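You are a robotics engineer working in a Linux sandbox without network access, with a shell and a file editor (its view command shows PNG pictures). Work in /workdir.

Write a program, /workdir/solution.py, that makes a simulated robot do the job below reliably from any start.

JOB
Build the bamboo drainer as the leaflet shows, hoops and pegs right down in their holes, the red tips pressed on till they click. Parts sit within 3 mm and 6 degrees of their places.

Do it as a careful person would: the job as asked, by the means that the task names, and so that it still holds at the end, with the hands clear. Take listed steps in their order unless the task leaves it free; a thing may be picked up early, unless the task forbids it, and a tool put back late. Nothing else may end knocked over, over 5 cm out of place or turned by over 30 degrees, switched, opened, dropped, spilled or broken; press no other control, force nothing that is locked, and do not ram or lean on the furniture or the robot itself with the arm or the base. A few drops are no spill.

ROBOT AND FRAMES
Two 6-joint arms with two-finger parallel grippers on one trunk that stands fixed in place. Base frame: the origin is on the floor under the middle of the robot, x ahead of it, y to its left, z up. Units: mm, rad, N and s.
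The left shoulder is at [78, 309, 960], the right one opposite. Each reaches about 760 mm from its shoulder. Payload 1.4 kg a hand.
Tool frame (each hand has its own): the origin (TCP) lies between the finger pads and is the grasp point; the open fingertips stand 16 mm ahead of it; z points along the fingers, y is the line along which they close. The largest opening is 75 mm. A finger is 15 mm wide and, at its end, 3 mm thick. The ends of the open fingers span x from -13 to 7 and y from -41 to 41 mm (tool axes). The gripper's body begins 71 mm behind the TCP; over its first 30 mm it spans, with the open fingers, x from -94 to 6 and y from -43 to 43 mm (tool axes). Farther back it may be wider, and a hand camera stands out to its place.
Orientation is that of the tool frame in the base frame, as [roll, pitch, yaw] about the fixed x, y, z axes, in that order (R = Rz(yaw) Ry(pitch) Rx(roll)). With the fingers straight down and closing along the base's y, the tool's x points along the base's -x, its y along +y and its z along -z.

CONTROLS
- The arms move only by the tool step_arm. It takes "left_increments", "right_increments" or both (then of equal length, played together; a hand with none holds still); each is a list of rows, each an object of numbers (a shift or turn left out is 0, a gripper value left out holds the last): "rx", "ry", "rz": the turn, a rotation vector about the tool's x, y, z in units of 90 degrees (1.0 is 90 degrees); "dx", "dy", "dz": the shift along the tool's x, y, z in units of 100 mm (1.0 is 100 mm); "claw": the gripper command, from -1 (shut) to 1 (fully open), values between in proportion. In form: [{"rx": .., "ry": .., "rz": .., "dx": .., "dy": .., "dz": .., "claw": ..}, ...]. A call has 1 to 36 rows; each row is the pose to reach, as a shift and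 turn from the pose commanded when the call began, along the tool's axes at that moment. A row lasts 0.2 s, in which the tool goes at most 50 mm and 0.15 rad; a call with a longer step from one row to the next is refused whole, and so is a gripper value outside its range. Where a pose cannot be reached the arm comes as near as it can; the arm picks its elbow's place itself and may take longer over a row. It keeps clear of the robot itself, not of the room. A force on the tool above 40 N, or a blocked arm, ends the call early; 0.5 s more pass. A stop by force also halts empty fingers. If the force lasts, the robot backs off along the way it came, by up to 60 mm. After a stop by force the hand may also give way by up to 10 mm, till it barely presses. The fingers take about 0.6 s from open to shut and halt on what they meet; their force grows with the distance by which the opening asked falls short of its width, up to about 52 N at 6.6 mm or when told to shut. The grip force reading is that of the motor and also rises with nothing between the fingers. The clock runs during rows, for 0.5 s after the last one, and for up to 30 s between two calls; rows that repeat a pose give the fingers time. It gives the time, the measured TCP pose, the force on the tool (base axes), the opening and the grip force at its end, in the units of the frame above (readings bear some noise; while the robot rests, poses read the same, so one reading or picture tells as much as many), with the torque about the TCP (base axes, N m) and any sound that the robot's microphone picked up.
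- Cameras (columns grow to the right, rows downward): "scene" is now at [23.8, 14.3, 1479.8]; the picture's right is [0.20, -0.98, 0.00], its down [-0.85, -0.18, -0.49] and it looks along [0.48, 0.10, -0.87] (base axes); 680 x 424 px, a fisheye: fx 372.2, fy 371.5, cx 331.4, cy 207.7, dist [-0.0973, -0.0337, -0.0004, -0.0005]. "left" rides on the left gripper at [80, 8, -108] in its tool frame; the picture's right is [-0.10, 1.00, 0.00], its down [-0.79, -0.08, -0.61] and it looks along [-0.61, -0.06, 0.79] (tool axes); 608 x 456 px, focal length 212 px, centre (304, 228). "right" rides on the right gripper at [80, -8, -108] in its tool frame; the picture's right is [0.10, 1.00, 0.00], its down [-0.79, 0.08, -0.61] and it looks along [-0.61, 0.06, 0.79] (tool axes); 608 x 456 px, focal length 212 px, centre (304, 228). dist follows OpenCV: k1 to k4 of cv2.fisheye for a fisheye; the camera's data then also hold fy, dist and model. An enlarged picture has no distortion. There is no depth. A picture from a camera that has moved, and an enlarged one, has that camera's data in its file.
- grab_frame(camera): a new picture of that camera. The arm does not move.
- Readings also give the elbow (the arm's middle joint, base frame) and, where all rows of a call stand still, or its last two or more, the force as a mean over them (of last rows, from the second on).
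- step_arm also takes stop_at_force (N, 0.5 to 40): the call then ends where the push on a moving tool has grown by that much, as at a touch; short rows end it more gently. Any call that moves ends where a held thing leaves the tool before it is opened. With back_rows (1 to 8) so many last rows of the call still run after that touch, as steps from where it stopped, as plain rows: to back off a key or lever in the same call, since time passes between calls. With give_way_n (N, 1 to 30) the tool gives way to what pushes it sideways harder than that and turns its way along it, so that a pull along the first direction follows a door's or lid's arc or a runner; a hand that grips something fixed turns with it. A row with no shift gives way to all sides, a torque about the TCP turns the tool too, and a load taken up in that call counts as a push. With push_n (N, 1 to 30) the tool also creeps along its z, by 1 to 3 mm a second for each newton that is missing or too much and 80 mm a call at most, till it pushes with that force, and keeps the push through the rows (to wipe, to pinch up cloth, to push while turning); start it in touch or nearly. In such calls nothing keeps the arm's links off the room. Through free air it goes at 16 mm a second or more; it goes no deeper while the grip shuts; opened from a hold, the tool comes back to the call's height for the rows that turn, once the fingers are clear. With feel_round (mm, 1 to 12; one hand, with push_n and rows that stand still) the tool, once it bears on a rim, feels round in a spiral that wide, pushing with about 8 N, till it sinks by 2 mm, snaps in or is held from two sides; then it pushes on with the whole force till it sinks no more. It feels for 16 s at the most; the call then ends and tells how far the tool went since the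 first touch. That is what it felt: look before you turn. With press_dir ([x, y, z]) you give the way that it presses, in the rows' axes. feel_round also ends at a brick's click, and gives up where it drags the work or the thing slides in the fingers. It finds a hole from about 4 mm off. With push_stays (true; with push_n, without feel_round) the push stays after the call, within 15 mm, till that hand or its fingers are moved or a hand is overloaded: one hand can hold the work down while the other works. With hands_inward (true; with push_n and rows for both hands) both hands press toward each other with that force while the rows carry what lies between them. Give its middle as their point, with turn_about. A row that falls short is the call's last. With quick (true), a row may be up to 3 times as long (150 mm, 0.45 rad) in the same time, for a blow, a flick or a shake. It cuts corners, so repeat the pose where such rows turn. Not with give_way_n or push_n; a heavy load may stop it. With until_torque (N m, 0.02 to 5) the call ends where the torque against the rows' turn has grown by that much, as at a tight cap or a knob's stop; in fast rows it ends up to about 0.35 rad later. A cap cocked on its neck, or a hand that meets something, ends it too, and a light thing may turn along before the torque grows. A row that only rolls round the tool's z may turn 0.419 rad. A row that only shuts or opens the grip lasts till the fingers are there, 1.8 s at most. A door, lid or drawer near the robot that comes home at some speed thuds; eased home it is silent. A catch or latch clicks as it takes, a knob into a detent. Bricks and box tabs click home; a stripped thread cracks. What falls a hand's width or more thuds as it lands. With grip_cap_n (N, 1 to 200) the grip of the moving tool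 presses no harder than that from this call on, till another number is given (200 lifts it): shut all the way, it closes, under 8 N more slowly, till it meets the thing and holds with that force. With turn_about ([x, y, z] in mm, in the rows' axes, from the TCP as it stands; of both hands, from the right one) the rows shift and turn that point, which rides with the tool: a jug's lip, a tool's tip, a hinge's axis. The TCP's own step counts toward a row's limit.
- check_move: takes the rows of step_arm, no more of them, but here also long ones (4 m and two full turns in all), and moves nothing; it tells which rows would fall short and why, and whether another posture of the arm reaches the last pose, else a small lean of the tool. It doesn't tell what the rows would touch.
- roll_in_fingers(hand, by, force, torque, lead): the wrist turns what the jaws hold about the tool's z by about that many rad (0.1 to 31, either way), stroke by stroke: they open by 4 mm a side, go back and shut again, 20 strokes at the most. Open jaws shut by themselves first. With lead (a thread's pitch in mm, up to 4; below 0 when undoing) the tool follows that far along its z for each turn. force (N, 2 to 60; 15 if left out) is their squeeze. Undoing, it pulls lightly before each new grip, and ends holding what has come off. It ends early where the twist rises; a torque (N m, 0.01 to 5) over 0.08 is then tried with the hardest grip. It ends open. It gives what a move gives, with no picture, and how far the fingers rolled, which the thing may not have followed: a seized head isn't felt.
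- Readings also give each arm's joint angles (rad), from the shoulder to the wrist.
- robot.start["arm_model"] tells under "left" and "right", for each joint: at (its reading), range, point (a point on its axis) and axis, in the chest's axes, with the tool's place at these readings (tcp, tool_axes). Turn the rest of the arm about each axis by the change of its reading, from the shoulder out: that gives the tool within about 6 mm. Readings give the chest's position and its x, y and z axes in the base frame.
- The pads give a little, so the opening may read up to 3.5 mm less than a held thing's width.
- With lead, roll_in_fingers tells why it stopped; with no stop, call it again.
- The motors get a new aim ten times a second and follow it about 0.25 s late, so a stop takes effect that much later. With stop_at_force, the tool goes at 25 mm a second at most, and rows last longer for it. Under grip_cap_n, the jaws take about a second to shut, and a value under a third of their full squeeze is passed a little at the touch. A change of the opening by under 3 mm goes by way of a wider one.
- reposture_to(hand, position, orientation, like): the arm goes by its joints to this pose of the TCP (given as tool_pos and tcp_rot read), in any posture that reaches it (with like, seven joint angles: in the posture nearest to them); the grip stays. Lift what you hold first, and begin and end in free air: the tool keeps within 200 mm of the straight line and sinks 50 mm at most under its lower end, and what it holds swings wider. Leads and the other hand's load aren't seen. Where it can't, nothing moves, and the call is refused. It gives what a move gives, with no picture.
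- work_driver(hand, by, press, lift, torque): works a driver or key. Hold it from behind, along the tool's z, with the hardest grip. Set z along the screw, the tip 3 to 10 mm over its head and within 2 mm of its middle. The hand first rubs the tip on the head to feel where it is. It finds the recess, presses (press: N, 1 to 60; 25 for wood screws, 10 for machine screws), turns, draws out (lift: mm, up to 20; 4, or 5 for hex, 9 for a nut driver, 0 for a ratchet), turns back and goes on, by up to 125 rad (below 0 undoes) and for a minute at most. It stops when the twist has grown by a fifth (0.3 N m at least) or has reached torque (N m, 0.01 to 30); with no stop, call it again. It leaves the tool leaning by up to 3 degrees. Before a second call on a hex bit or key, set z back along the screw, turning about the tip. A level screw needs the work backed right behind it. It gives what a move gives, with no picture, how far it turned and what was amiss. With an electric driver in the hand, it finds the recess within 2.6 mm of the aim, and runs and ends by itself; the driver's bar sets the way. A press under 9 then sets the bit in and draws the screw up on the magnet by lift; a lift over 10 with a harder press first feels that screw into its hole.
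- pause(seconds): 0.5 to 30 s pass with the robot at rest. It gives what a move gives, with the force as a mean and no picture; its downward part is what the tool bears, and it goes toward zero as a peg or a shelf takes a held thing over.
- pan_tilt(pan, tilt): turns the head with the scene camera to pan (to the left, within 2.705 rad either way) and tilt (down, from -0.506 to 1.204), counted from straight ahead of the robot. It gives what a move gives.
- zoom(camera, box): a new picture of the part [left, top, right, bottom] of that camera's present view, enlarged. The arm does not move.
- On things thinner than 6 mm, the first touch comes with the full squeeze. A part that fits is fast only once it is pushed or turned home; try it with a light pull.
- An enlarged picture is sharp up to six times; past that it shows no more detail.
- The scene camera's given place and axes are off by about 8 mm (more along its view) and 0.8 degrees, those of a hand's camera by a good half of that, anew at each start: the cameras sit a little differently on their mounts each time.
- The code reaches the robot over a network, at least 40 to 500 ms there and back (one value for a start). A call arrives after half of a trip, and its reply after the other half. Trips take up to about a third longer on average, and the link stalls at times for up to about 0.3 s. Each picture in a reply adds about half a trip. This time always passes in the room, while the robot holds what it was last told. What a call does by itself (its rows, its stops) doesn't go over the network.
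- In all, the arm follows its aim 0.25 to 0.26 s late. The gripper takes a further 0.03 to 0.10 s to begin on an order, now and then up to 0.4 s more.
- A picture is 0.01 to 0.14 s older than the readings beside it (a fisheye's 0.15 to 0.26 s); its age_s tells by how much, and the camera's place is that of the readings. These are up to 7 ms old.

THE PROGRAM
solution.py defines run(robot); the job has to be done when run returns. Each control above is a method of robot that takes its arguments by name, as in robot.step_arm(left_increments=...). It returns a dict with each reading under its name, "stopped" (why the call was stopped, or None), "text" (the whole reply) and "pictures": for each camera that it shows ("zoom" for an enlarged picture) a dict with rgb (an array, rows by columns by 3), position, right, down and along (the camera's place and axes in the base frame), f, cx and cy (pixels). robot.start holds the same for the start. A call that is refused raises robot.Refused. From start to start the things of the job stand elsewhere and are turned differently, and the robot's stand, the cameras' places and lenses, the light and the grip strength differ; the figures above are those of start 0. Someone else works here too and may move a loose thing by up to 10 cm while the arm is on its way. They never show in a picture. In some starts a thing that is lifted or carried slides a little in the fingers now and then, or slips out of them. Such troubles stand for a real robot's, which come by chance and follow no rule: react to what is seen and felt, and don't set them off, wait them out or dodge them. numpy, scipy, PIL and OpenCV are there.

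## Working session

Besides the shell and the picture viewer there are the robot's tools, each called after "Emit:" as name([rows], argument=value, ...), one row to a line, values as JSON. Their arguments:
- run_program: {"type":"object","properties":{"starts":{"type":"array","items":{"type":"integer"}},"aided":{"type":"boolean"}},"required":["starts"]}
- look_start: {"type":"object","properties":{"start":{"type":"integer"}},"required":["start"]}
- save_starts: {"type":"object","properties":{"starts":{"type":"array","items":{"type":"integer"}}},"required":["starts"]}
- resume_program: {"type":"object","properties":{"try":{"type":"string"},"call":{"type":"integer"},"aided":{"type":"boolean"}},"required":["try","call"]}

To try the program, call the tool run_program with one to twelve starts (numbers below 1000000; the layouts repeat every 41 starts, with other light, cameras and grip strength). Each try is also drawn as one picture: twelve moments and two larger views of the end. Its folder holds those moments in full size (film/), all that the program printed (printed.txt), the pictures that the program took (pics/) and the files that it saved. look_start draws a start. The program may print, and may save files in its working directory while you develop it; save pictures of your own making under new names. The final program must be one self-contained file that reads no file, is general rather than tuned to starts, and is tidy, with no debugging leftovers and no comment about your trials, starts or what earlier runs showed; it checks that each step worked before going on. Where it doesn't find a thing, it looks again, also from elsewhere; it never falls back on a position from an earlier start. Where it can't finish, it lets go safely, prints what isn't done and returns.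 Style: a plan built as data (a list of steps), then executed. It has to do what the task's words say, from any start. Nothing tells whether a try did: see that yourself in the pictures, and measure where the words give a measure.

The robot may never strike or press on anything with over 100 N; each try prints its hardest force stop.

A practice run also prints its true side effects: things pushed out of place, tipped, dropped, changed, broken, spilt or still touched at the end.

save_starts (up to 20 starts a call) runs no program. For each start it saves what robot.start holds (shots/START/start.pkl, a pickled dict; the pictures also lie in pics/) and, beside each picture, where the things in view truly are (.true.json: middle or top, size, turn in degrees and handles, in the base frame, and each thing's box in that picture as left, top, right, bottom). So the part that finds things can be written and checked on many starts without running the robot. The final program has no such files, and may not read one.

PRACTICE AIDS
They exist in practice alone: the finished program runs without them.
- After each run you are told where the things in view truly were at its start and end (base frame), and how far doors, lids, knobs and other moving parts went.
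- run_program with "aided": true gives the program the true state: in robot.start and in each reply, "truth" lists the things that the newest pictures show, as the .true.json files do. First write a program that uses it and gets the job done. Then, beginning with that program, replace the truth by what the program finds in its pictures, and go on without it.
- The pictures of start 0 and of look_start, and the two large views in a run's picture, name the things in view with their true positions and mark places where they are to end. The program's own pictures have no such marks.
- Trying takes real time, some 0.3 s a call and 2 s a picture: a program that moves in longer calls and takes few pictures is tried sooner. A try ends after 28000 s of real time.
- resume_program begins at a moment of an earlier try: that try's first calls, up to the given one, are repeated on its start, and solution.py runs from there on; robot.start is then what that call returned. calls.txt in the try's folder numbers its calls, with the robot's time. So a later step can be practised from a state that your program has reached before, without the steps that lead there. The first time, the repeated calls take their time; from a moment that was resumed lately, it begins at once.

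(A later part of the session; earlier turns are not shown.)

```bash
cd /workdir && cat dev/survey.py
```

```text
# ---------------------------------------------------------------- finding things

class Trouble(Exception):
    """A step did not go as it should."""


# A colour's range of (r - g) / (r + g) and of (g - b) / (g + b).
TINTS = {'red': ((0.27, 1.0), (-0.3, 0.4)), 'grey': ((-0.1, 0.1), (-0.12, 0.13)),
         'bamboo': ((0.07, 0.33), (0.2, 0.6))}
TABLE_GUESS = 220.0    # about how far the table lies under the shoulders
HEAD_TILT = 0.8
SHARP_ENOUGH = 1150.0  # focal length (px)
SEARCH_AREAS, SEARCH_REACH = ((470, 330), (470, -330), (470, 0)), 240.0    # ahead of the chest and to its left


def around(points, margin):
    """The points, each shifted by the margin along every axis, both ways."""
    return (np.asarray(points, float)[:, None] + margin * np.vstack([np.eye(3), -np.eye(3)])).reshape(-1, 3)


def base_from_holes(view, level):
    """The pose of the bare base, lying about level at about that height, from the pattern of its holes."""
    spots = dark_spots(view)
    on_board = view.on_level(spots[:, :2], level)
    area = spots[:, 2] * (np.linalg.norm(on_board - view.T[:3, 3], axis=1) / view.f) ** 2
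    keep = (area > 6) & (area < 130)
    if keep.sum() < 8:
        return None
    pixels, seen, pattern = spots[keep, :2], on_board[keep] @ [1, 1j, 0], HOLES @ [1, 1j, 0]
    guesses = []
    for a, b in ((0, 7), (1, 6), (6, 11), (7, 9), (8, 11), (9, 10)):
        turn = (seen[:, None] - seen) / (pattern[a] - pattern[b])
        for i, j in np.argwhere(np.abs(np.abs(turn) - 1) < 0.25):
            middle = seen[i] - turn[i, j] * pattern[a]
            miss = np.abs((middle + turn[i, j] * pattern)[:, None] - seen)
            guesses.append((np.minimum(miss.min(1), 14).sum(), miss.argmin(1), miss.min(1) < 12,
                            upright([middle.real, middle.imag, level], np.angle(turn[i, j]))))
    for _, nearest, found, T in sorted(guesses, key=lambda guess: guess[0])[:6]:
        for tolerance in (6.0, 3.0, 1.5, 1.0):
            if found.sum() < 5:
                break
            nudge = least_squares(lambda x: (view.project(carry(nudged(T, x), HOLES[found]))
                                             - pixels[nearest[found]]).ravel(), np.zeros(6), loss='soft_l1').x
            T = nudged(T, nudge)
            miss = np.linalg.norm(view.project(carry(T, HOLES))[:, None] - pixels, axis=2)
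            nearest, found = miss.argmin(1), miss.min(1) < tolerance
        if found.sum() >= 9 and T[2, 2] > 0.95:
            return T
    return None


def tint_masks(view):
    light, red, yellow = cv2.split(view.tones)
    green = light + (yellow - red) / 3
    shares = np.dstack([red / (2 * green + red + 6), yellow / (2 * green - yellow + 6)])
    return {name: cv2.dilate(cv2.inRange(shares, *zip(*ranges)), np.ones((5, 5), np.uint8)) > 0
            for name, ranges in TINTS.items()}


def edge_maps(view, count=12):
    """For each of so many directions, how clearly an edge lies across it at or beside each pixel."""
    across, down = (cv2.Sobel(view.tones, cv2.CV_32F, *order) / 8 for order in ((1, 0), (0, 1)))
    whole, faint = (across ** 2 + down ** 2).sum(2), 1.5 * FAINT_EDGE * (view.tones[..., 0] + 12)
    parts = [((np.cos(angle) * across + np.sin(angle) * down) ** 2).sum(2) for angle in np.arange(count) * np.pi / count]
    return np.array([cv2.dilate(((part / (whole + 1e-6)) ** 6 * part / (part + faint ** 2)).astype(np.float32),
                                np.ones((3, 3), np.uint8)) for part in parts])


def likely_poses(view, solids, probes, spots, attitudes, known):
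    """Poses, each one of the attitudes at one of the spots, at which the picture shows the solids' outline
    and the probes' colours, apart from the known bodies.  Gives each with its rating."""
    free = ~view.covered(known)
    tints, edges = {name: mask & free for name, mask in tint_masks(view).items()}, edge_maps(view) * free

    def looked_up(points):
        return tuple(np.moveaxis(np.clip(view.project(points), 0, view.size - 1).astype(int), -1, 0)[::-1])

    rated, middle = [], spots.mean(0)
    for i, T in enumerate(attitudes):
        near, misses = spots, np.zeros(len(spots))
        for tint, point in probes:
            misses += ~tints[tint][looked_up(carry(T, point) + near)]
            near, misses = near[misses <= len(probes) / 4], misses[misses <= len(probes) / 4]
        points, _, normals, _ = view.outline(Body(solids, shifted(T, middle)), apart=5.0)
        slant = np.round(np.arctan2(normals[:, 1], normals[:, 0]) * len(edges) / np.pi).astype(int) % len(edges)
        for count, kept in ((24, 300), (120, 30)):
            some = np.linspace(0, len(points) - 1, min(len(points), count)).astype(int)
            rating = edges[(slant[some], *looked_up(points[some] - middle + near[:, None]))].sum(1) / max(len(some), 1)
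            best = np.argsort(-rating)[:kept * (1 + 10 // len(attitudes))]
            near, rating = near[best], rating[best]
        rated.append(np.c_[rating, near, np.full(len(near), i)])
    rated, poses = np.vstack(rated), []
    while len(rated) and len(poses) < 5:
        best = rated[rated[:, 0].argmax()]
        poses.append((best[0], shifted(attitudes[int(best[4])], best[1:4])))
        rated = rated[np.linalg.norm(rated[:, 1:3] - best[1:3], axis=1) > 12]
    return poses


class Thing:
    """Something on the table.  Its pose is given in its holder's frame, if it has a holder."""

    def __init__(self, kind, pose=None, holder=None):
        self.kind, self.pose, self.holder, self.contents = kind, pose, None, []
        self.put(pose, holder)
        for part, *spot in kind.slots:
            Thing(part, upright(spot), self)

    def put(self, pose, holder=None):
        if self.holder:
            self.holder.contents.remove(self)
        self.pose, self.holder = pose, holder
        if holder:
            holder.contents.append(self)

    @property
    def T(self):
        return self.holder.T @ self.pose if self.holder else self.pose

    def whole(self):
        """Its solids and those of its contents."""
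        return self.kind.solids + [solid for part in self.contents for solid in placed(part.kind.solids, part.pose)]

    def probes(self):
        return [(self.kind.tint, point) for point in self.kind.probes] + [
            (part.kind.tint, carry(part.pose, point)) for part in self.contents for point in part.kind.probes]


class Bench:
    """The things on the table as the scene camera sees them.  It keeps still and fixes the frame of all poses."""

    def __init__(self, robot):
        self.robot, self.chest = robot, np.array(robot.start['chest position'])
        robot.pan_tilt(pan=0.0, tilt=HEAD_TILT)
        robot.pause(seconds=0.5)
        self.lens = robot.grab_frame(camera='scene')['pictures']['scene']
        self.camera, self.views = told_pose(self.lens), []
        self.base = Thing(BASE, self.find_bare_base())
        self.table = self.base.T[2, 3] - BOARD_THICKNESS
        self.things = [self.base] + [Thing(kind) for kind in PACKINGS + LOOSE_PARTS]
        self.parts = [part for thing in self.things[1:] for part in thing.contents or [thing]]

    def view(self, points, margin):
        """An enlarged picture of the points; one taken since the last review serves if it is about as sharp."""
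        lens, points = self.lens, around(points, margin)
        for view in self.views:
            pixels = view.project(points)
            if view.inside(pixels, -10).all() and (view.f > SHARP_ENOUGH or np.ptp(pixels, axis=0).max() > 400):
                return view
        seen = carry(inv(self.camera), points)
        K = np.array([[lens['f'], 0, lens['cx']], [0, lens['fy'], lens['cy']], [0, 0, 1]])
        pixels = cv2.fisheye.distortPoints((seen[:, :2] / seen[:, 2:])[None], K, np.array(lens['dist'], float))[0]
        size = lens['rgb'].shape[1::-1]
        self.views.append(View(enlarged(self.robot, 'scene', pixels, size, (size[0], size[0])), self.camera))
        return self.views[-1]

    def find_bare_base(self):
        """The base's pose; its level top corrects the camera's tilt."""
        level = self.chest[2] - TABLE_GUESS + BOARD_THICKNESS
        for ahead, aside in ((450, 0), (450, 250), (450, -250), (650, 0), (300, 0)):
            T = base_from_holes(self.view([[self.chest[0] + ahead, self.chest[1] + aside, level]], 290), level)
            self.views = []
            T = T if T is None else base_from_holes(self.view(carry(T, HOLES), 25), T[2, 3])
            self.views = []
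            if T is not None:
                eye = frame(None, self.camera[:3, 3])
                levelling = nudged(eye, np.r_[0, 0, 0, np.cross(T[:3, 2], UP)]) @ inv(eye)
                self.camera, T = levelling @ self.camera, levelling @ T
                return upright(T[:3, 3], yaw_of(T))
        raise Trouble('the base is nowhere to be seen')

    def bodies(self, but=()):
        """What is known to stand on the table, piece by piece."""
        return [Body(piece.kind.solids, piece.T) for thing in self.things if thing.pose is not None
                for piece in [thing] + thing.contents if piece not in but]

    def confirm(self, thing, T):
        """Whether the thing is seen at about that pose; if so it takes the pose at which it is seen."""
        body = Body(thing.whole(), T)
        fit = align(self.view(body.balls()[:, :3], 15.0), body, self.bodies([thing] + thing.contents),
                    doubt((2.5, 2.5, 0.3), (0.05, 0.05, 2.0)), tries=30)
        if fit.support < (0.55 if thing.kind.height == 0 else 0.7):
            return False
        thing.put(upright(fit.T[:3, 3], yaw_of(fit.T)))
        return True

    def ground(self, points):
        """The height of what lies under the points: the table, the base or a packing."""
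        heights = np.full(len(points), self.table)
        for board in self.things:
            if not board.kind.height and board.pose is not None:
                over = np.abs(carry(inv(board.T), points)[:, :2]) < board.kind.solids[0].corners[-1, :2]
                heights[over.all(1)] = board.T[2, 3]
        return heights

    def search(self, thing, middles, reach):
        """Looks for the thing standing within reach of these points; whether it is found."""
        solids, found, line = thing.whole(), [], np.arange(-reach, reach, 2.5)
        radius = np.linalg.norm(Body(solids, np.eye(4)).balls()[:, :2], axis=1).max()
        yaws = np.arange(0, 2 * np.pi / thing.kind.turns, 5.0 / radius if thing.kind.turns < ROUND else 1)
        for x, y in middles:
            view = self.view([[x, y, self.table], [x, y, self.table + 80]], reach + 70)
            spots = np.stack(np.meshgrid(x + line, y + line, self.table), -1).reshape(-1, 3)
            spots[:, 2] = self.ground(spots) if thing.kind.height else self.table - solids[0].corners[0, 2]
            found += likely_poses(view, solids, thing.probes(), spots, upright([0, 0, 0], yaws),
                                  self.bodies([thing] + thing.contents))
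        return any(self.confirm(thing, T) for _, T in sorted(found, key=lambda pair: -pair[0])[:4])

    def review(self):
        """Brings all poses up to date.  What is seen nowhere has the pose None."""
        self.views, lost = [], []
        for thing in self.things:
            if thing.probes() and (thing.pose is None or not self.confirm(thing, thing.pose)):
                lost.append((thing, [] if thing.pose is None else [thing.pose[:2, 3]]))
                thing.put(None)
        for thing, last_seen in lost:
            if not self.search(thing, last_seen, 130.0):
                self.search(thing, self.chest[:2] + SEARCH_AREAS, SEARCH_REACH)

    def lift(self, part):
        part.put(None)
        if part in self.things:
            self.things.remove(part)

    def lose(self, part):
        self.lift(part)
        self.things.append(part)

    def host(self, step):
        """The fitted part that the step's part goes into or onto."""
        return next((part for part in self.base.contents if part.kind is step.host
                     and np.linalg.norm(part.pose[:2, 3] - step.spot[:2]) < 10), None)

    def seat(self, arm, step):
        return Site(arm.model, step.kind, self.base.T @ frame(None, step.spot), step.kind.travel,
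                    self.obstacles([self.host(step)] if step.kind is TIP else []), self.base.T[2, 3])

    def stand(self, arm, part):
        floor = self.ground(part.T[None, :3, 3])[0]
        return Site(arm.model, part.kind, part.T, max(floor - part.T[2, 3], 0.0), self.obstacles([part]), floor)

    def obstacles(self, but):
        boards = [thing for thing in self.things if not thing.kind.height]
        return [Body([RING], self.base.T)] + self.bodies(boards + but)

    def ceiling(self):
        """A height that is clear of everything on the table."""
        balls = np.vstack([body.balls() for body in self.bodies()])
        return (balls[:, 2] + balls[:, 3]).max() + HEADROOM
```

```bash
cd /workdir && cat dev/head.py dev/core.py dev/parts.py dev/hand.py dev/planner.py
```

```text
from collections import namedtuple
from copy import copy
from dataclasses import dataclass

import cv2
import numpy as np
from scipy.optimize import least_squares
from scipy.spatial import ConvexHull
from scipy.spatial.transform import Rotation

UP = np.array([0.0, 0.0, 1.0])


# ---------------------------------------------------------------- geometry

def unit(v):
    v = np.asarray(v, float)
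    return v / np.maximum(np.linalg.norm(v, axis=-1, keepdims=True), 1e-12)


def rot(vector):
    return Rotation.from_rotvec(np.reshape(vector, (-1, 3))).as_matrix().reshape(np.shape(vector) + (3,))


def rotvec(R):
    return Rotation.from_matrix(R).as_rotvec()


def rot_about(axis, angle):
    return rot(np.multiply.outer(angle, np.eye(3)['xyz'.index(axis)]))


def frame(R=None, p=(0.0, 0.0, 0.0)):
    R = np.eye(3) if R is None else np.asarray(R)
    p = np.asarray(p, float)
    T = np.zeros(np.broadcast_shapes(R.shape[:-2], p.shape[:-1]) + (4, 4))
    T[..., :3, :3], T[..., :3, 3], T[..., 3, 3] = R, p, 1.0
    return T


def upright(p, yaw=0.0):
    return frame(rot_about('z', yaw), p)


def inv(T):
    Rt = np.swapaxes(T[..., :3, :3], -1, -2)
    return frame(Rt, -(Rt @ T[..., :3, 3:])[..., 0])


def carry(T, points):
    """Points given in the frame T, in the frame that T is given in."""
    points = np.asarray(points, float)
    shift = T[..., None, :3, 3] if points.ndim > 1 else T[..., :3, 3]
    return points @ np.swapaxes(T[..., :3, :3], -1, -2) + shift


def shifted(T, d):
    return frame(T[..., :3, :3], T[..., :3, 3] + d)


def nudged(T, x):
    """T shifted by x[:3] and turned about its origin by x[3:], in the outer axes."""
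    x = np.asarray(x, float)
    return frame(rot(x[..., 3:]) @ T[..., :3, :3], T[..., :3, 3] + x[..., :3])


def gap(A, B):
    """The nudge that takes A to B."""
    return np.r_[B[:3, 3] - A[:3, 3], rotvec(B[:3, :3] @ A[:3, :3].T)]


def yaw_of(T):
    return np.arctan2(T[1, 0], T[0, 0])


def wrap(angle, period=2 * np.pi):
    return (angle + period / 2) % period - period / 2


# ---------------------------------------------------------------- kinematics

SHOULDER_OUT, UPPER_ARM, FOREARM, WRIST_LINK = 20.0, 264.0, (245.0, 60.0), 74.0
WRIST_TO_TCP = np.array([44.0, 0.0, 166.3])
FINGERS_DOWN = np.diag([-1.0, 1.0, -1.0])
LEAST_BEND = 0.15


class Chain:
    """One arm's kinematics.  Angles: swing, shoulder, elbow, wrist pitch, wrist yaw, roll,
    all zero with the upper arm upright and the fingers straight down."""

    def __init__(self, model, chest):
        keep = [0, 1, 3, 4, 5, 6]
        side = np.sign(model['axis'][0][2])
        self.root = np.array([*model['point'][0][:2], 0.0]) + chest
        sign = np.array([side, 1, 1, 1, -side, side])
        zero = np.array([0, 0, 1, 1, 1, 0]) * np.pi / 2
        ends = (np.array(model['range'])[keep] - zero[:, None]) * sign[:, None]
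        self.low, self.high = ends.min(1), ends.max(1)
        self.low[2] = LEAST_BEND - np.arctan2(*FOREARM)

    def links(self, q):
        """The frames after each joint, and the tool's."""
        q = np.asarray(q, float)
        offsets = (self.root, (SHOULDER_OUT, 0, 0), (0, 0, UPPER_ARM), (FOREARM[0], 0, FOREARM[1]),
                   (0, 0, -WRIST_LINK), (0, 0, 0))
        signs = (1, 1, 1, 1, 1, -1)
        frames, T = [], np.eye(4)
        for i, axis in enumerate('zyyyxz'):
            T = T @ frame(rot_about(axis, signs[i] * q[..., i]), offsets[i])
            frames.append(T)
        return frames + [T @ frame(FINGERS_DOWN, FINGERS_DOWN @ WRIST_TO_TCP)]

    def forward(self, q):
        return self.links(q)[-1]

    def inverse(self, T):
        """Joint angles for tool poses; the elbow is NaN where the arm is too short."""
        R = T[..., :3, :3]
        wrist = T[..., :3, 3] - R @ WRIST_TO_TCP - self.root
        swing = np.arctan2(wrist[..., 1], wrist[..., 0])
        M = rot_about('z', -swing) @ R @ FINGERS_DOWN
        pitch = np.arctan2(M[..., 0, 2], M[..., 2, 2])
        yaw = -np.arcsin(np.clip(M[..., 1, 2], -1, 1))
        roll = -np.arctan2(M[..., 1, 0], M[..., 1, 1])
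        out = np.hypot(wrist[..., 0], wrist[..., 1]) + WRIST_LINK * np.sin(pitch) - SHOULDER_OUT
        rise = wrist[..., 2] + WRIST_LINK * np.cos(pitch)
        fore = np.hypot(*FOREARM)
        cosine = (out ** 2 + rise ** 2 - UPPER_ARM ** 2 - fore ** 2) / (2 * UPPER_ARM * fore)
        bend = np.where(np.abs(cosine) < 1, np.arccos(np.clip(cosine, -1, 1)), np.nan)
        shoulder = np.arctan2(out, rise) - np.arctan2(fore * np.sin(bend), UPPER_ARM + fore * np.cos(bend))
        elbow = bend - np.arctan2(*FOREARM)
        return np.stack([swing, shoulder, elbow, pitch - shoulder - elbow, yaw, roll], -1)

    def margin(self, q):
        """How far the angles are from the joints' ends (rad); negative when out of reach."""
        spare = np.minimum(q - self.low, self.high - q).min(-1)
        stretch = 4 * (np.cos(LEAST_BEND / 2) - np.cos((q[..., 2] + np.arctan2(*FOREARM)) / 2))
        return np.nan_to_num(np.minimum(spare, stretch), nan=-1.0)


def aimed(p, heading, lean, roll=0.0):
    """A tool pose whose fingers lean from straight down toward heading, rolled about that line."""
    return frame(rot_about('z', heading) @ rot_about('x', roll) @ rot_about('y', np.pi - lean), p)


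# ---------------------------------------------------------------- the drainer's parts

@dataclass(eq=False)
class Kind:
    """A kind of thing.  A part's frame lies in the middle of its lower end, a board's in that of its top face."""
    name: str
    solids: list
    tint: str                # its colour, and
    probes: list             # points at which that shows from above
    turns: int               # in how many ways it can be turned and still be the same
    height: float = 0.0
    width: float = 0.0       # between the fingers
    grips: tuple = ()        # heights at which it can be held
    in_fingers: float = 3.0  # how far ahead of the TCP it is held
    squeeze: float = 200.0   # N
    travel: float = 0.0      # how deep it goes into its place
    push: tuple = (0, 6)     # the least and the most with which it is pressed home (N)
    feet: tuple = ((0, 0, 0),)
    slots: tuple = ()        # the parts that come in it: kind, x, y, z


def upright_rod(bottom, top, radius, x=0.0, y=0.0, **more):
    return Rod([x, y, bottom], [x, y, top], radius, **more)


ROUND = 36
BOARD_THICKNESS, PACKING_THICKNESS = 25.0, 20.0
NUB_LENGTH, TENON_LENGTH, LEG_LENGTH, CUP_FLOOR, HALF_SPAN = 8.0, 16.0, 18.0, 4.0, 45.0

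# On the base, whose ring lies toward +x.
HOOP_ROWS = (-138.15, -106.15, -74.15, -42.15)
LONG_PEG_HOLES = ((4.65, 52.15), (71.65, 52.15))
SHORT_PEG_HOLES = ((4.65, -47.85), (71.65, -47.85))
RING_MIDDLE, RING_HEIGHT = (123.5, 2.2), 12.0
HOLES = np.array([(x, side * HALF_SPAN, 0.0) for x in HOOP_ROWS for side in (1, -1)]
                 + [(x, y, 0.0) for x, y in LONG_PEG_HOLES + SHORT_PEG_HOLES])
BOARD = box((-163.5, 163.5), (-84.0, 84.0), (-BOARD_THICKNESS, 0.0))
RING = upright_rod(0.0, RING_HEIGHT, 33.4, *RING_MIDDLE, bore=30.1, rims='ab')
MOUTHS = [upright_rod(-0.01, 0.0, radius, x, y, rims='b') for (x, y, _), radius in zip(HOLES, [2.9] * 8 + [4.9] * 4)]


def hoop(name, height):
    bar, corner = height - 3.0, 14.0
    bend = np.linspace(0, np.pi / 2, 5)
    half = [(HALF_SPAN, 2.5)] + list(zip(HALF_SPAN - corner * (1 - np.cos(bend)), bar - corner * (1 - np.sin(bend))))
    line = [(0, y, z) for y, z in half] + [(0, -y, z) for y, z in half[::-1]]
    solids = [Rod(a, b, 2.95, rims='ab', bend=True) for a, b in zip(line, line[1:])]
    solids += [upright_rod(0.0, 2.5, 1.7, y=y, radius_b=2.95, rims='ab') for y in (HALF_SPAN, -HALF_SPAN)]
    return Kind(name, solids, 'grey', [(0, y, bar) for y in (-20, 20)], 2, height, width=6.0, grips=(bar,),
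                in_fingers=0.0, travel=LEG_LENGTH, push=(6, 15), feet=((0, HALF_SPAN, 0), (0, -HALF_SPAN, 0)))


def peg(name, height):
    shoulder = height - NUB_LENGTH
    solids = [upright_rod(0.0, 2.5, 3.6, radius_b=4.9, rims='a'), upright_rod(2.5, TENON_LENGTH, 4.9, rims='a'),
              upright_rod(TENON_LENGTH, shoulder, 6.85, rims='ab'), upright_rod(shoulder, height - 2, 3.9),
              upright_rod(height - 2, height, 3.9, radius_b=3.05, rims='b')]
    return Kind(name, solids, 'bamboo', [(0, 0, 35), (0, 0, shoulder - 12)], ROUND, height, width=14.0,
                grips=(shoulder - 14, shoulder - 30), travel=TENON_LENGTH, push=(6, 15))


TALL_HOOP, LOW_HOOP = hoop('tall hoop', 115.3), hoop('low hoop', 79.7)
LONG_PEG, SHORT_PEG = peg('long peg', 133.0), peg('short peg', 93.0)
CUP = Kind('cup', [upright_rod(0.0, 90.0, 29.0, bore=26.6, rims='ab'), upright_rod(0.0, CUP_FLOOR, 4.0)],
           'red', [(15, 0, 88), (-15, 0, 88), (0, 15, 88), (0, -15, 88)], ROUND, 90.0, width=58.0, grips=(78.0,),
           in_fingers=0.0, squeeze=20.0, travel=RING_HEIGHT)
DIVIDER = Kind('divider', [box((-25, 25), (-1.15, 1.15), (0, 80), 'all'), box((-1.15, 1.15), (-25, 25), (0, 80), 'all'),
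                           upright_rod(80.0, 108.5, 6.9, rims='ab')],
               'grey', [(0, 0, z) for z in (60, 80, 100)], 4, 110.0, width=14.0, grips=(103.0,),
               in_fingers=5.0, travel=CUP.height - CUP_FLOOR)
TIP = Kind('red tip', [upright_rod(0.0, 1.25, 7.6), upright_rod(1.25, 16.3, 8.88, rims='a'),
                       upright_rod(16.3, 19.2, 8.88, radius_b=7.48, rims='b')],
           'red', [(0, 0, 6), (3, 3, 16), (-3, -3, 16)], ROUND, 19.2, width=17.7, grips=(15.0,),
           in_fingers=7.0, travel=NUB_LENGTH, push=(15, 15))
BASE = Kind('base', [BOARD, RING] + MOUTHS, 'red',
            [(RING_MIDDLE[0] + x, RING_MIDDLE[1] + y, 10) for x, y in ((32, 0), (-32, 0), (0, 32), (0, -32))], 1)
PACKINGS = [
    Kind('hoop packing', [box((-94.5, 94.5), (-129.5, 129.5), (-PACKING_THICKNESS, 0.0))], 'grey', [], 1,
         slots=[(kind, x, -60, -17) for kind, x in zip((LOW_HOOP, TALL_HOOP) * 2, (-66, -22, 22, 66))]),
    Kind('peg packing', [box((-74.5, 74.5), (-129.5, 129.5), (-PACKING_THICKNESS, 0.0))], 'grey', [], 1,
         slots=[(kind, x, y, -16) for kind, y in ((LONG_PEG, 85), (SHORT_PEG, 20)) for x in (-35, 35)]),
]
LOOSE_PARTS = [CUP, DIVIDER, TIP, TIP, TIP, TIP]


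# ---------------------------------------------------------------- the plan

# number: the leaflet's step; spot: where the part's lower end comes to lie, in the base's frame;
# host: the kind of part that it goes into or onto.
Step = namedtuple('Step', 'number kind spot host')
LEAFLET = (
    [Step(2, TALL_HOOP, (x, 0.0, -LEG_LENGTH), None) for x in HOOP_ROWS[:2]]
    + [Step(3, LOW_HOOP, (x, 0.0, -LEG_LENGTH), None) for x in HOOP_ROWS[2:]]
    + [Step(4, CUP, (*RING_MIDDLE, 0.0), None), Step(5, DIVIDER, (*RING_MIDDLE, CUP_FLOOR), CUP)]
    + [Step(6, LONG_PEG, (x, y, -TENON_LENGTH), None) for x, y in LONG_PEG_HOLES]
    + [Step(7, SHORT_PEG, (x, y, -TENON_LENGTH), None) for x, y in SHORT_PEG_HOLES]
    + [Step(8, TIP, (x, y, kind.height - TENON_LENGTH - NUB_LENGTH), kind)
       for kind, holes in ((LONG_PEG, LONG_PEG_HOLES), (SHORT_PEG, SHORT_PEG_HOLES)) for x, y in holes])


# ---------------------------------------------------------------- the hand's shape (tool frame)

FULL_OPENING, FINGER_END = 75.0, 16.0
FINGER_SECTIONS = ((FINGER_END, -6.5, 3.0), (-10.0, -30.0, 6.0), (-71.0, -100.0, 24.0))  # z, back edge, thickness
FINGER_FRONT = 6.5
PALM = [box((-97, 6), (-43, 43), (-101, -71), None), Rod([-44, 0, -101], [-44, 0, -150], 31.0),
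        box((-97, -60), (-20, 20), (-150, -101), None), Rod([-79, 0, -166], [-9, 0, -166], 34.0),
        Rod([-44, 0, -150], [-44, 0, -260], 42.0), box((-15, 80), (-14, 14), (-128, -114), None)]


def fingers(narrow, wide=None):
    """The room that the fingers take up between two openings."""
    wide = narrow if wide is None else wide
    return [Block([(x, side * y, z) for z, back, thickness in sections for x in (back, FINGER_FRONT)
                   for y in (narrow / 2, wide / 2 + thickness)])
            for side in (-1, 1) for sections in (FINGER_SECTIONS[:2], FINGER_SECTIONS[1:])]


def camera_housing(mount):
    return Block(carry(mount, box((-13, 13), (-13, 13), (-26, 0)).corners))


# ---------------------------------------------------------------- choosing grasps

BACK_OFF = 30.0      # how far the open hand stands back along its fingers before and after a grasp
FINGER_ROOM = 9.0    # between each open finger and the part
HEADROOM = 18.0      # between what travels and the highest thing on the table
LEAST_MARGIN, LEAST_CLEARANCE, USUAL_ROOM_COST = 0.05, 2.5, 0.9
HAND_VIEW = np.array([304.0, 228.0]) / 212.0


def grips(kind):
    """The tool poses, in the part's frame, at which it can be held: by heading, then by manner."""
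    is_hoop = len(kind.feet) > 1
    headings = np.radians([90, 270] if is_hoop else np.arange(0, 360, 10))
    rolls = np.radians(np.arange(-55, 56, 5) if is_hoop else [0])
    heading, lean, roll, height = np.meshgrid(headings, np.radians(np.arange(-10, 66, 5)), rolls, kind.grips,
                                              indexing='ij')
    poses = aimed(height[..., None] * UP, heading, lean, roll) @ frame(None, -kind.in_fingers * UP)
    return poses.reshape(len(headings), -1, 4, 4)


def backed(T, distance=BACK_OFF):
    return T @ frame(None, -np.multiply.outer(distance, UP))


def opening_for(kind):
    return min(FULL_OPENING, kind.width + 2 * FINGER_ROOM)


def column(model, T, pivot, rise, step=12.0):
    """Tool poses from T straight up; where the arm needs it they lean back about the pivot."""
    heights = np.linspace(0, rise, 2 + int(rise / step))
    across = unit(np.cross(T[:3, 3] - model.root, UP))
    tilts = nudged(frame(None, pivot), np.outer(np.radians(np.arange(0, 31)), np.r_[0, 0, 0, across]))
    poses = shifted(tilts @ frame(None, -pivot) @ T, heights[:, None, None] * UP)
    good = model.margin(model.inverse(poses)) > LEAST_MARGIN
    least = np.maximum.accumulate(np.where(good.any(1), good.argmax(1), good.shape[1] - 1))
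    return poses[np.arange(len(heights)), least]


class Site:
    """Where a part is taken or put: rates tool poses by reach, room and what the hand's camera sees."""

    def __init__(self, model, kind, T, depth, obstacles, floor):
        self.model, self.kind, self.T, self.depth, self.obstacles, self.floor = model, kind, T, depth, obstacles, floor
        self.balls = np.vstack([body.balls() for body in obstacles])
        self.ceiling = max((self.balls[:, 2] + self.balls[:, 3]).max(), T[2, 3] + kind.height) + HEADROOM
        self.balls = self.balls[np.linalg.norm(self.balls[:, :2] - T[:2, 3], axis=1) < 300]
        self.mouths = carry(T, kind.feet) + depth * UP

    def loaded_way(self, tool):
        """Tool poses from the part's seat up to where it clears everything."""
        return column(self.model, tool, self.T[:3, 3], max(self.ceiling - self.T[2, 3], self.depth + 30.0) + 8.0)

    def empty_way(self, tool):
        """Tool poses from the grasp, back along the fingers and up to where the hand clears everything."""
        start = backed(tool)
        rise = max(self.ceiling - lowest(self.model.shell + fingers(FULL_OPENING), start), 20.0)
        return np.concatenate([backed(tool, np.array([0.0, 0.33, 0.67]) * BACK_OFF),
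                               column(self.model, start, start[:3, 3], rise)])

    def rough_cost(self, tools):
        """A first rating of many poses; room_cost adds to it."""
        clear = shifted(tools, (self.depth + 12.0) * UP)
        margin = self.model.margin(self.model.inverse(np.stack([tools, clear, backed(tools)]))).min(0)
        cost = np.where(margin > LEAST_MARGIN, 0.1 / np.maximum(margin, LEAST_MARGIN), np.inf)
        cost += (np.arccos(np.clip(-tools[..., 2, 2], -1, 1)) / 0.8) ** 2
        for rise, weight in ((0.0, 12.0), (25.0, 4.0)):
            seen = carry(inv(shifted(clear, rise * UP) @ self.model.mount), self.mouths)
            aside = (np.abs(seen[..., :2]) / np.maximum(seen[..., 2:], 1.0) / HAND_VIEW).max(-1)
            cost += weight * np.clip(aside - 0.75, 0, 0.5).mean(-1)
        return cost

    def room_cost(self, tool, is_place):
        kind, shell = self.kind, self.model.shell
        loaded, empty = self.loaded_way(tool), self.empty_way(tool)
        if self.model.margin(self.model.inverse(np.concatenate([loaded, empty]))).min() < LEAST_MARGIN:
            return np.inf
        shut, wide = fingers(kind.width), fingers(opening_for(kind))
        carried = loaded @ inv(tool) @ self.T
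        room = min(clearance(shell + shut, loaded, self.balls).min(), clearance(shell + wide, empty, self.balls).min(),
                   clearance(fingers(kind.width, opening_for(kind)), tool[None], self.balls).min(),
                   clearance(shell, tool[None], Body(kind.solids, self.T).balls()).min(),
                   lowest(shell, tool) - self.floor - 5.0,
                   *clearance(kind.solids, carried[carried[:, 2, 3] > self.T[2, 3] + self.depth + 20.0], self.balls))
        if room < LEAST_CLEARANCE or lowest(wide, tool) < self.floor + 1.5:
            return np.inf
        over = shifted(tool, (self.depth + 8.0) * UP) if is_place else backed(tool)
        eye = carry(over, self.model.mount[:3, 3])
        watched = np.vstack([self.mouths + rise * UP + [x, y, 0] for rise in (1, 12) for x, y in
                             ((0, 0), (5, 0), (-5, 0), (0, 5), (0, -5))])
        others = [body for body in self.obstacles if np.linalg.norm(body.T[:2, 3] - self.T[:2, 3]) > 10.0]
        unseen = hidden(others + [Body(shut if is_place else wide, over)], eye, watched).mean()
        return 12.0 / room + (6.0 if is_place else 1.5) * unseen - USUAL_ROOM_COST


def cheapest_grasp(kind, picks, place):
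    """The best way from one of the sites picks to the site place: index of the site, both tool poses."""
    G = grips(kind)
    headings, manners = G.shape[:2]
    G = G.reshape(kind.turns, headings // kind.turns * manners, 4, 4)
    sites = [place] + picks
    tools = np.array([site.T @ G for site in sites])
    cost = np.array([site.rough_cost(poses) for site, poses in zip(sites, tools)])
    examined = np.zeros(cost.shape, bool)
    while True:
        total = cost[0].min(0) + cost[1:].min((0, 1))
        manner = total.argmin()
        if not np.isfinite(total[manner]):
            return None
        site, turn = np.unravel_index(cost[1:, :, manner].argmin(), cost[1:].shape[:2])
        ends = [(0, cost[0, :, manner].argmin(), manner), (site + 1, turn, manner)]
        waiting = [end for end in ends if not examined[end]]
        if not waiting:
            return site, tools[ends[1]], tools[ends[0]], total[manner]
        cost[waiting[0]] += sites[waiting[0][0]].room_cost(tools[waiting[0]], waiting[0][0] == 0)
        examined[waiting[0]] = True


def cheapest_placing(place, grip):
    """The best tool pose at the site for a part that is already held so; None if there is none."""
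    tools = place.T @ upright([0, 0, 0], 2 * np.pi * np.arange(place.kind.turns) / place.kind.turns) @ grip
    cost = [rough + place.room_cost(tool, True) if np.isfinite(rough) else rough
            for tool, rough in zip(tools, place.rough_cost(tools))]
    return tools[np.argmin(cost)] if np.isfinite(min(cost)) else None
```

```bash
cd /workdir && cat dev/arm.py dev/calib.py dev/dbg.py dev/rec.py
```

```text
# ---------------------------------------------------------------- one arm

# Per joint: about how far (rad) it lags its aim through friction, and how stiff it is (N mm / rad).
FRICTION = np.radians([0.13, 0.7, 0.3, 0.27, 0.27, 0.22])
STIFFNESS = np.array([80e3, 80e3, 80e3, 10e3, 10e3, 10e3])
# The usual errors of the told kinematics: joint zeros, joint gains, the root's pose and the camera's.
ERROR_SIZES = np.r_[[0.035] * 6, [0.01] * 6, 8.0, 8.0, 8.0, 0.006, 0.006, 0.02, [4.0] * 3, [0.01] * 3]
FIX_NOISE = np.array([0.8, 0.8, 0.8, 0.003, 0.003, 0.003])
HAND_PICTURE = (608, 456)


def read_pose(reply, side):
    return frame(Rotation.from_euler('xyz', reply[side + '_tcp_rot']).as_matrix(), reply[side + '_tool_pos'])


class Model:
    """Where an arm's camera and fingers truly are at the joint angles that it reads."""

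    def __init__(self, start, side):
        self.told = Chain(start['arm_model'][side], np.array(start['chest position']))
        self.root = self.told.root
        self.told_mount = inv(read_pose(start, side)) @ told_pose(start['pictures'][side])
        self.mount = self.told_mount
        self.shell = PALM + [camera_housing(self.mount)]
        self.fixes = []
        self.assume(np.zeros(len(ERROR_SIZES)))

    def assume(self, errors):
        self.errors = errors
        self.zeros, self.gains, root, mount = np.split(errors * ERROR_SIZES, 4)
        self.footing = nudged(frame(None, self.root), root) @ frame(None, -self.root)
        self.wrist_mount = nudged(self.told_mount, mount)

    def camera(self, q):
        return self.footing @ self.told.forward(q * (1 + self.gains) + self.zeros) @ self.wrist_mount

    def forward(self, q):
        return self.camera(q) @ inv(self.mount)

    def inverse(self, T):
        true = self.told.inverse(inv(self.footing) @ T @ self.mount @ inv(self.wrist_mount))
        return (true - self.zeros) / (1 + self.gains)

    def margin(self, q):
        return np.minimum(self.told.margin(q), self.told.margin(q * (1 + self.gains) + self.zeros) + 0.03)

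    def jacobian(self, q, point):
        """How the tool's point moves and turns with each joint."""
        T = self.forward(q + np.vstack([np.zeros(6), 1e-4 * np.eye(6)])) @ frame(None, point)
        return np.array([gap(T[0], moved) for moved in T[1:]]).T / 1e-4

    def learn(self, q, camera):
        """Takes in that the camera was seen to be at this pose at these angles."""
        self.fixes.append((q, camera))
        angles = np.array([fix[0] for fix in self.fixes])

        def misfit(errors):
            self.assume(errors)
            misses = [gap(T, fix[1]) / FIX_NOISE for T, fix in zip(self.camera(angles), self.fixes)]
            return np.r_[np.ravel(misses), errors]

        self.assume(least_squares(misfit, self.errors, loss='soft_l1', f_scale=2.0).x)


class Arm:
    """Moves one arm by its joints' aims, making up for their friction and softness."""

    def __init__(self, robot, side):
        self.robot, self.side, self.model = robot, side, Model(robot.start, side)
        self.sounds = []
        self.read(robot.start)
        self.aim, self.heading = self.q, np.zeros(6)
        self.rest = np.array([0.8 if side == 'left' else -0.8, -0.25, -0.15, -0.2, 0.0, 0.0])

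    def read(self, reply):
        self.reply, self.opening = reply, reply[self.side + '_opening']
        self.q = self.model.told.inverse(read_pose(reply, self.side))
        self.sounds += [str(reply['heard'])] if reply.get('heard') else []

    @property
    def tool(self):
        return self.model.forward(self.q)

    def drive(self, aims, opening=None, **options):
        """Sends the motors to these aims, one a row."""
        told = self.model.told
        aims = np.clip(aims, told.low + 0.003, told.high - 0.003)
        for first in range(0, len(aims), 36):
            some, rows = aims[first:first + 36], []
            for D in inv(told.forward(self.aim)) @ told.forward(some):
                step = np.r_[D[:3, 3] / 100, rotvec(D[:3, :3]) / (np.pi / 2)]
                rows.append(dict(zip(('dx', 'dy', 'dz', 'rx', 'ry', 'rz'), step.tolist())))
                if opening is not None:
                    rows[-1]['claw'] = float(2 * opening / FULL_OPENING - 1)
            self.read(self.robot.step_arm(**{self.side + '_increments': rows}, **options))
            self.aim = some[-1]
            if self.reply['stopped']:
                self.aim, self.heading = self.q, np.zeros(6)
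                raise Trouble(f"the {self.side} arm was stopped: {self.reply['stopped']}")

    def paced(self, way, pace):
        """Joint angles along the way, easing in and out, at most pace (mm) apart at the tool."""
        way = np.vstack([a + np.outer(np.arange(6) / 6, b - a) for a, b in zip(way, way[1:])] + [way[-1]])
        T = self.model.told.forward(way)
        steps = np.array([gap(a, b) for a, b in zip(T, T[1:])])
        done = np.r_[0, np.cumsum(np.maximum(np.linalg.norm(steps[:, :3], axis=1),
                                             np.linalg.norm(steps[:, 3:], axis=1) * 350) + 1e-9)]
        t = np.linspace(0, 1, 2 + int(1.5 * done[-1] / pace))[1:]
        return np.array([np.interp(t * t * (3 - 2 * t) * done[-1], done, angles) for angles in way.T]).T

    def follow(self, way, pace=30.0, opening=None, boost=0.0):
        """Goes through these joint angles."""
        sag = self.aim - self.q - self.heading * FRICTION
        last, aims = self.q, []
        for q in self.paced(np.vstack([self.q, way]), pace):
            self.heading = np.clip(self.heading + (q - last) / 3e-4, -1, 1)
            aims.append(q + sag + self.heading * FRICTION * (1 + boost))
            last = q
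        self.drive(self.paced(np.array([self.aim, aims[0]]), 40.0)[:-1].tolist() + aims + aims[-1:], opening)

    def reach(self, poses):
        q = self.model.inverse(poses)
        if self.model.margin(q).min() < 0:
            raise Trouble(f'the {self.side} arm does not reach that far')
        return q

    def go(self, poses, pace=20.0):
        """Takes the tool through these poses."""
        if len(poses):
            self.follow(self.reach(poses), pace)

    def settle(self, goal, point, tolerance, tries=5):
        """Creeps till the tool's point is where goal has it, by the wrist and elbow where they can do it."""
        asked, before = np.zeros(6), self.q
        for _ in range(tries):
            miss = gap(self.tool @ frame(None, point), goal @ frame(None, point)) / tolerance
            if np.abs(miss).max() < 1:
                return True
            J = self.model.jacobian(self.q, point) / tolerance[:, None]
            for joints in ([3, 4, 5], [2, 3, 4, 5], [1, 2, 3, 4, 5], [0, 2, 3, 4, 5], [0, 1, 2, 3, 4, 5]):
                part, change = J[:, joints], np.zeros(6)
                change[joints] = np.linalg.solve(part.T @ part + 400 * np.eye(len(joints)), part.T @ miss)
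                if np.abs(miss - J @ change).max() < 0.7:
                    break
            change[np.abs(J * change).max(0) < 0.15] = 0
            stuck = (asked * change > 0) & ((self.q - before) * asked < 0.35 * asked ** 2)
            asked, before = change, self.q
            self.follow(self.q + 0.8 * change, 8.0, boost=0.25 * stuck)
        return False

    def wriggle(self, goal, point, radius):
        """Goes to the goal while the tool's point makes small level circles, which let a part slip off an edge."""
        t = np.linspace(0, 1, 25)[1:, None]
        circles = radius * np.sqrt(np.abs(np.sin(np.pi * t))) * np.c_[np.cos(6 * np.pi * t), np.sin(6 * np.pi * t), 0 * t]
        way = self.q + t * (self.reach(goal) - self.q)
        way[:, 2:5] += circles @ np.linalg.pinv(self.model.jacobian(self.q, point)[:3, 2:5], 0.1).T
        self.follow(way, 3.0)

    def bear(self, q, lag, point, force):
        """Aims at these angles and so far beyond that the tool's point presses down with that force."""
        aim = q + lag - force * self.model.jacobian(q, point)[2] / STIFFNESS
        self.drive(self.paced(np.array([self.aim, aim]), 12.0))

    def travel(self, goal, ceiling, load=(), opening=None):
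        """Goes to these joint angles, keeping the hand and its load above the ceiling on the way."""
        way = self.q + np.outer(np.linspace(0, 1, 13)[1:], goal - self.q)
        solids = self.model.shell + fingers(FULL_OPENING) + list(load)
        for _ in range(25):
            way[:-1, 1] -= 0.02 * (lowest(solids, self.model.forward(way[:-1])) < ceiling)
        self.follow(way, 36.0, opening)

    def rise(self, ceiling, load=()):
        """Goes straight up till the hand and its load are above the ceiling."""
        rise = ceiling - lowest(self.model.shell + fingers(self.opening) + list(load), self.tool)
        if rise > 0:
            way = column(self.model, self.tool, self.tool[:3, 3], rise + 5.0)
            self.go(way[:max(1, np.argmin(np.r_[self.model.margin(self.model.inverse(way)) >= 0, False]))], 12.0)

    def set_opening(self, opening, **options):
        self.drive([self.aim] * 4, opening, **options)

    def view(self, points, margin):
        """An enlarged picture of the points from the hand's camera."""
        seen = around(carry(inv(self.model.camera(self.q)), points), margin)
        pixels = seen[:, :2] / np.maximum(seen[:, 2:], 20.0) / HAND_VIEW * HAND_PICTURE / 2 + np.divide(HAND_PICTURE, 2)
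        picture = enlarged(self.robot, self.side, pixels, HAND_PICTURE, HAND_PICTURE)
        self.q = self.model.told.inverse(told_pose(picture) @ inv(self.model.told_mount))
        return View(picture, self.model.camera(self.q))

    def body(self):
        """The fingers, as they hide or shade things before the hand's camera."""
        return Body(fingers(self.opening - np.clip(self.opening - 8.0, -0.8, 4.0), self.opening + 1.0), self.tool)


# ---------------------------------------------------------------- getting to know an arm

FINGERTIPS = np.array([[FINGER_FRONT, side * (FULL_OPENING / 2 + 1.5), FINGER_END - 0.5] for side in (-1, 1)])


def lookouts(model, base, ceiling, count):
    """Joint angles, far apart, at which the hand keeps well above the table and sees the base's holes."""
    toward = np.arctan2(*(base[:3, 3] - model.root)[1::-1])
    q = np.random.default_rng(0).uniform([toward - 0.7, -0.2, -0.9, -1.5, -0.7, -1.0],
                                         [toward + 0.9, 1.0, 0.6, -0.15, 0.7, 1.0], (20000, 6))
    q[:, 0] = toward + (q[:, 0] - toward) * np.sign(model.root[1])
    tools, holes = model.forward(q), carry(base, HOLES)
    seen = carry(inv(tools @ model.mount), holes)
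    height = carry(tools, model.mount[:3, 3])[:, 2] - base[2, 3]
    good = ((np.abs(seen[..., :2]) < 0.8 * HAND_VIEW * seen[..., 2:]).all((1, 2))
            & (np.linalg.norm(seen, axis=2).max(1) < np.minimum(520, 2.1 * height))
            & (tools[:, 0, 3] > model.root[0] + 190) & (tools[:, 0, 3] < base[0, 3] + 60))
    hand = model.shell[:-2] + fingers(FULL_OPENING)
    q = np.array([angles for angles, T in zip(q[good][:400], tools[good])
                  if lowest(hand + model.shell[-1:], T) > ceiling + 35
                  and hidden([Body(hand, T)], carry(T, model.mount[:3, 3]), holes).sum() <= 1]).reshape(-1, 6)
    chosen = list(q[np.argsort(np.linalg.norm(q - q.mean(0), axis=1))[:1]])
    while 0 < len(chosen) < count:
        chosen.append(q[np.linalg.norm(q[:, None] - chosen, axis=2).min(1).argmax()])
    return chosen


def mount_from_fingertips(views, mount):
    """The camera's pose in the tool frame, from like pictures of the open fingers before different things."""
    view = views[0]
    light = np.max([each.tones[..., 0] for each in views], 0)
    dark = (light < (np.percentile(light, 4) + np.percentile(light, 60)) / 2).astype(np.uint8)
    _, patches = cv2.connectedComponents(cv2.morphologyEx(dark, cv2.MORPH_OPEN, np.ones((3, 3), np.uint8)))
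    dark = np.argwhere((patches > 0) & np.isin(patches, patches[-1]))[:, ::-1] + 0.5
    expected = view.project(FINGERTIPS, mount)
    per_mm = np.linalg.norm(expected[1] - expected[0]) / np.linalg.norm(FINGERTIPS[1] - FINGERTIPS[0])
    found = []
    for tip, root in zip(expected, view.project(FINGERTIPS - [3, 0, 12], mount)):
        near = dark[np.linalg.norm(dark - tip, axis=1) < 20 * per_mm]
        if len(near) < 50:
            return None
        ahead = near @ unit(tip - root)
        found.append(near[ahead > ahead.max() - 0.8 * per_mm].mean(0))
    fit = least_squares(lambda x: np.r_[(view.project(FINGERTIPS, nudged(mount, x * ERROR_SIZES[-6:])) - found).ravel(),
                                        x], np.zeros(6))
    return nudged(mount, fit.x * ERROR_SIZES[-6:]) if fit.cost < 15 else None


def calibrate(arm, base, ceiling):
    """Looks at the bare base from several postures to learn where the camera and the fingers truly are."""
    model, finger_views, mount = arm.model, [], None
    for q in lookouts(model, base, ceiling, 14):
        arm.travel(q, ceiling + 35, opening=FULL_OPENING)
        arm.drive([arm.aim])
        view = arm.view(carry(base, HOLES), 25.0 + 45.0 / (1 + len(model.fixes)))
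        seen = base_from_holes(view, base[2, 3])
        if seen is not None:
            model.learn(arm.q, base @ inv(seen) @ view.T)
        if mount is None:
            finger_views.append(arm.view(carry(arm.tool, FINGERTIPS), 18.0))
            mount = mount_from_fingertips(finger_views, model.told_mount) if len(finger_views) >= 3 else None
        if len(model.fixes) >= 7 and mount is not None:
            model.mount, model.shell = mount, PALM + [camera_housing(mount)]
            return
    raise Trouble(f'the {arm.side} hand could not make out the base or its own fingers')


# ---------------------------------------------------------------- dev tracing
import traceback as _tb
_R = None; _T = []
def _say(*a): _T.append('%3d ' % len(_R.log) + ' '.join(str(x) for x in a))
def _f(v, n=1): return '[' + ' '.join('%.*f' % (n, x) for x in np.ravel(v)) + ']'
def _g(g): return _f(g[:3]) + _f(np.degrees(g[3:]))
_view_init = View.__init__
def _vi(self, picture, T): _view_init(self, picture, T); self.n = picture.get('n')
View.__init__ = _vi
_align = align
def align(view, body, others, likely, pivot=(0, 0, 0), tries=150, swell=0.08):
    f = _align(view, body, others, likely, pivot, tries, swell)
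    _R.note('fit', view.n, view.outline(body.at(f.T), others)[1].astype(np.float32), f.support, f.T, body.T, view.T)
    if tries > 100 and _H[0] is not None: _R.note('ctx', view.n, _H[0].kind.name, _H[0].arm.tool, _H[0].arm.opening, likely, pivot)
    if tries > 100:
        P = frame(None, pivot)
        _say('   fit pic', view.n, 'solids', len(body.solids), 'sup %.2f n %d' % (f.support, f.count), 'moved', _g(gap(body.T @ P, f.T @ P)))
    return f
def _wrap(cls, name, after=None, before=None):
    f = getattr(cls, name)
    def g(self, *a, **k):
        if before: before(self, *a, **k)
        r = f(self, *a, **k)
        if after: after(self, r, *a, **k)
        return r
    setattr(cls, name, g)
_H = [None, None]
def _off():
    h, seat = _H
    return _g(h.offset(seat)) if h is not None and h.held is not None and seat is not None else ''
def _lean(T): return '%.0f' % np.degrees(np.arccos(min(1, -T[2, 2])))
def _take(h, site, tool): _H[:] = h, None; _say('TAKE', h.kind.name, _f(site.T[:3, 3], 0), 'lean', _lean(tool))
_wrap(Handler, 'take', before=_take)
_wrap(Handler, 'fit_in', before=lambda h, step: _say('FIT', step.spot))
def _enter(h, seat, aside): _H[:] = h, seat; _say(' enter lean', _lean(h.arm.tool), _off())
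_wrap(Handler, 'enter', before=_enter)
def _truth(h):
    t = next((r['truth'] for _, _, r in _R.log[::-1] if 'truth' in r), None)
    if not t or h.held is None: return ''
    me = carry(h.arm.tool @ h.held.T, h.kind.height / 2 * UP); key = h.kind.name.split()[-1]
    mine = [x for x in t if x['name'].split()[-1] == key]
    if not mine: return ''
    x = min(mine, key=lambda x: np.linalg.norm(x['centre'] - me))
    b = _R.start['truth']; b = next((y for y in b if y['name'] == 'drainer base'), None)
    if b is None: return ''
    c = np.array(b['centre']) + [0, 0, 7]; seen = h.as_seen(h.bench.base.T)
    T = seen @ inv(frame(h.bench.base.T[:3, :3], c))
    return 'ERR ' + _f(me - carry(T, x['centre'])) + ' tilt true %s mine %.0f' % (x['tilt'], np.degrees(np.arccos(min(1, (h.arm.tool @ h.held.T)[2, 2]))))
_wrap(Handler, 'look', after=lambda h, r, *a, **k: h.held is not None and _say('  look', _off(), _truth(h)))
_wrap(Arm, 'settle', after=lambda a, r, goal, point, *x, **k: _say('  settle', r, _g(gap(goal @ frame(None, point), a.tool @ frame(None, point)))))
_wrap(Arm, 'go', after=lambda a, r, *x, **k: _off() and _say('  go', _off(), 'F', _f(a.reply[a.side + '_force'], 0)))
_wrap(Arm, 'wriggle', after=lambda a, r, *x, **k: _say('  wriggle', _off(), 'F', _f(a.reply[a.side + '_force'], 0)))
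_wrap(Arm, 'bear', after=lambda a, r, q, lag, p, force: _say('  bear', force, _off(), 'F', _f(a.reply[a.side + '_force'], 0)))
_wrap(Arm, 'set_opening', after=lambda a, r, *x, **k: _say('  opening', a.opening, 'grip', a.reply[a.side + '_grasp_force']))
_wrap(Handler, 'seen_in_place', after=lambda h, r, view, seat: _say(' SEEN', h.kind.name, None if r is None else _g(gap(seat, r))))
_wrap(Handler, 'retreat', before=lambda h: _say(' retreat', _tb.format_exc()[-90:].strip().split('\n')[-1]))
def _read(a, r, reply):
    t = [l for l in reply['text'].split('\n') if l and not l.startswith(('left', 'right', 'time', 'chest', 'head', 'stops so far'))]
    if _R and len(_R.log) > 1 and (t or reply.get('stopped')): _say('  !!', t, reply.get('stopped'))
_wrap(Arm, 'read', after=_read)
def run(robot):
    global _R
    _R = Rec(robot)
    try:
        work(_R)
    except Exception:
        _say(_tb.format_exc()[-1500:]); print(_T[-1].strip().split('\n')[-1])
    finally:
        _R.save(); open('trace.txt', 'w').write('\n'.join(_T) + '\n')


# ---------------------------------------------------------------- dev recorder
import pickle as _pk, time as _tm
class Rec:
    def __init__(self, robot):
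        self._r = robot; self.start = robot.start; self.Refused = robot.Refused; self.log = []; self.npic = 0; self.notes = []
        self.log.append(('start', {}, self._strip(robot.start, False)))
    def _strip(self, r, count=True):
        o = {k: v for k, v in r.items() if k != 'pictures'}
        o['pictures'] = {}
        for c, p in r.get('pictures', {}).items():
            o['pictures'][c] = {k: v for k, v in p.items() if k != 'rgb'}
            if count:
                o['pictures'][c]['n'] = p['n'] = self.npic; self.npic += 1
        return o
    def __getattr__(self, name):
        f = getattr(self._r, name)
        def call(**kw):
            try:
                r = f(**kw)
            except self.Refused as e:
                self.log.append((name, kw, {'refused': str(e)})); raise
            self.log.append((name, kw, self._strip(r)))
            return r
        return call
    def note(self, *a):
        self.notes.append((len(self.log) - 1,) + a)
    def save(self):
        _pk.dump({'log': self.log, 'notes': self.notes}, open('log.pkl', 'wb'))
```

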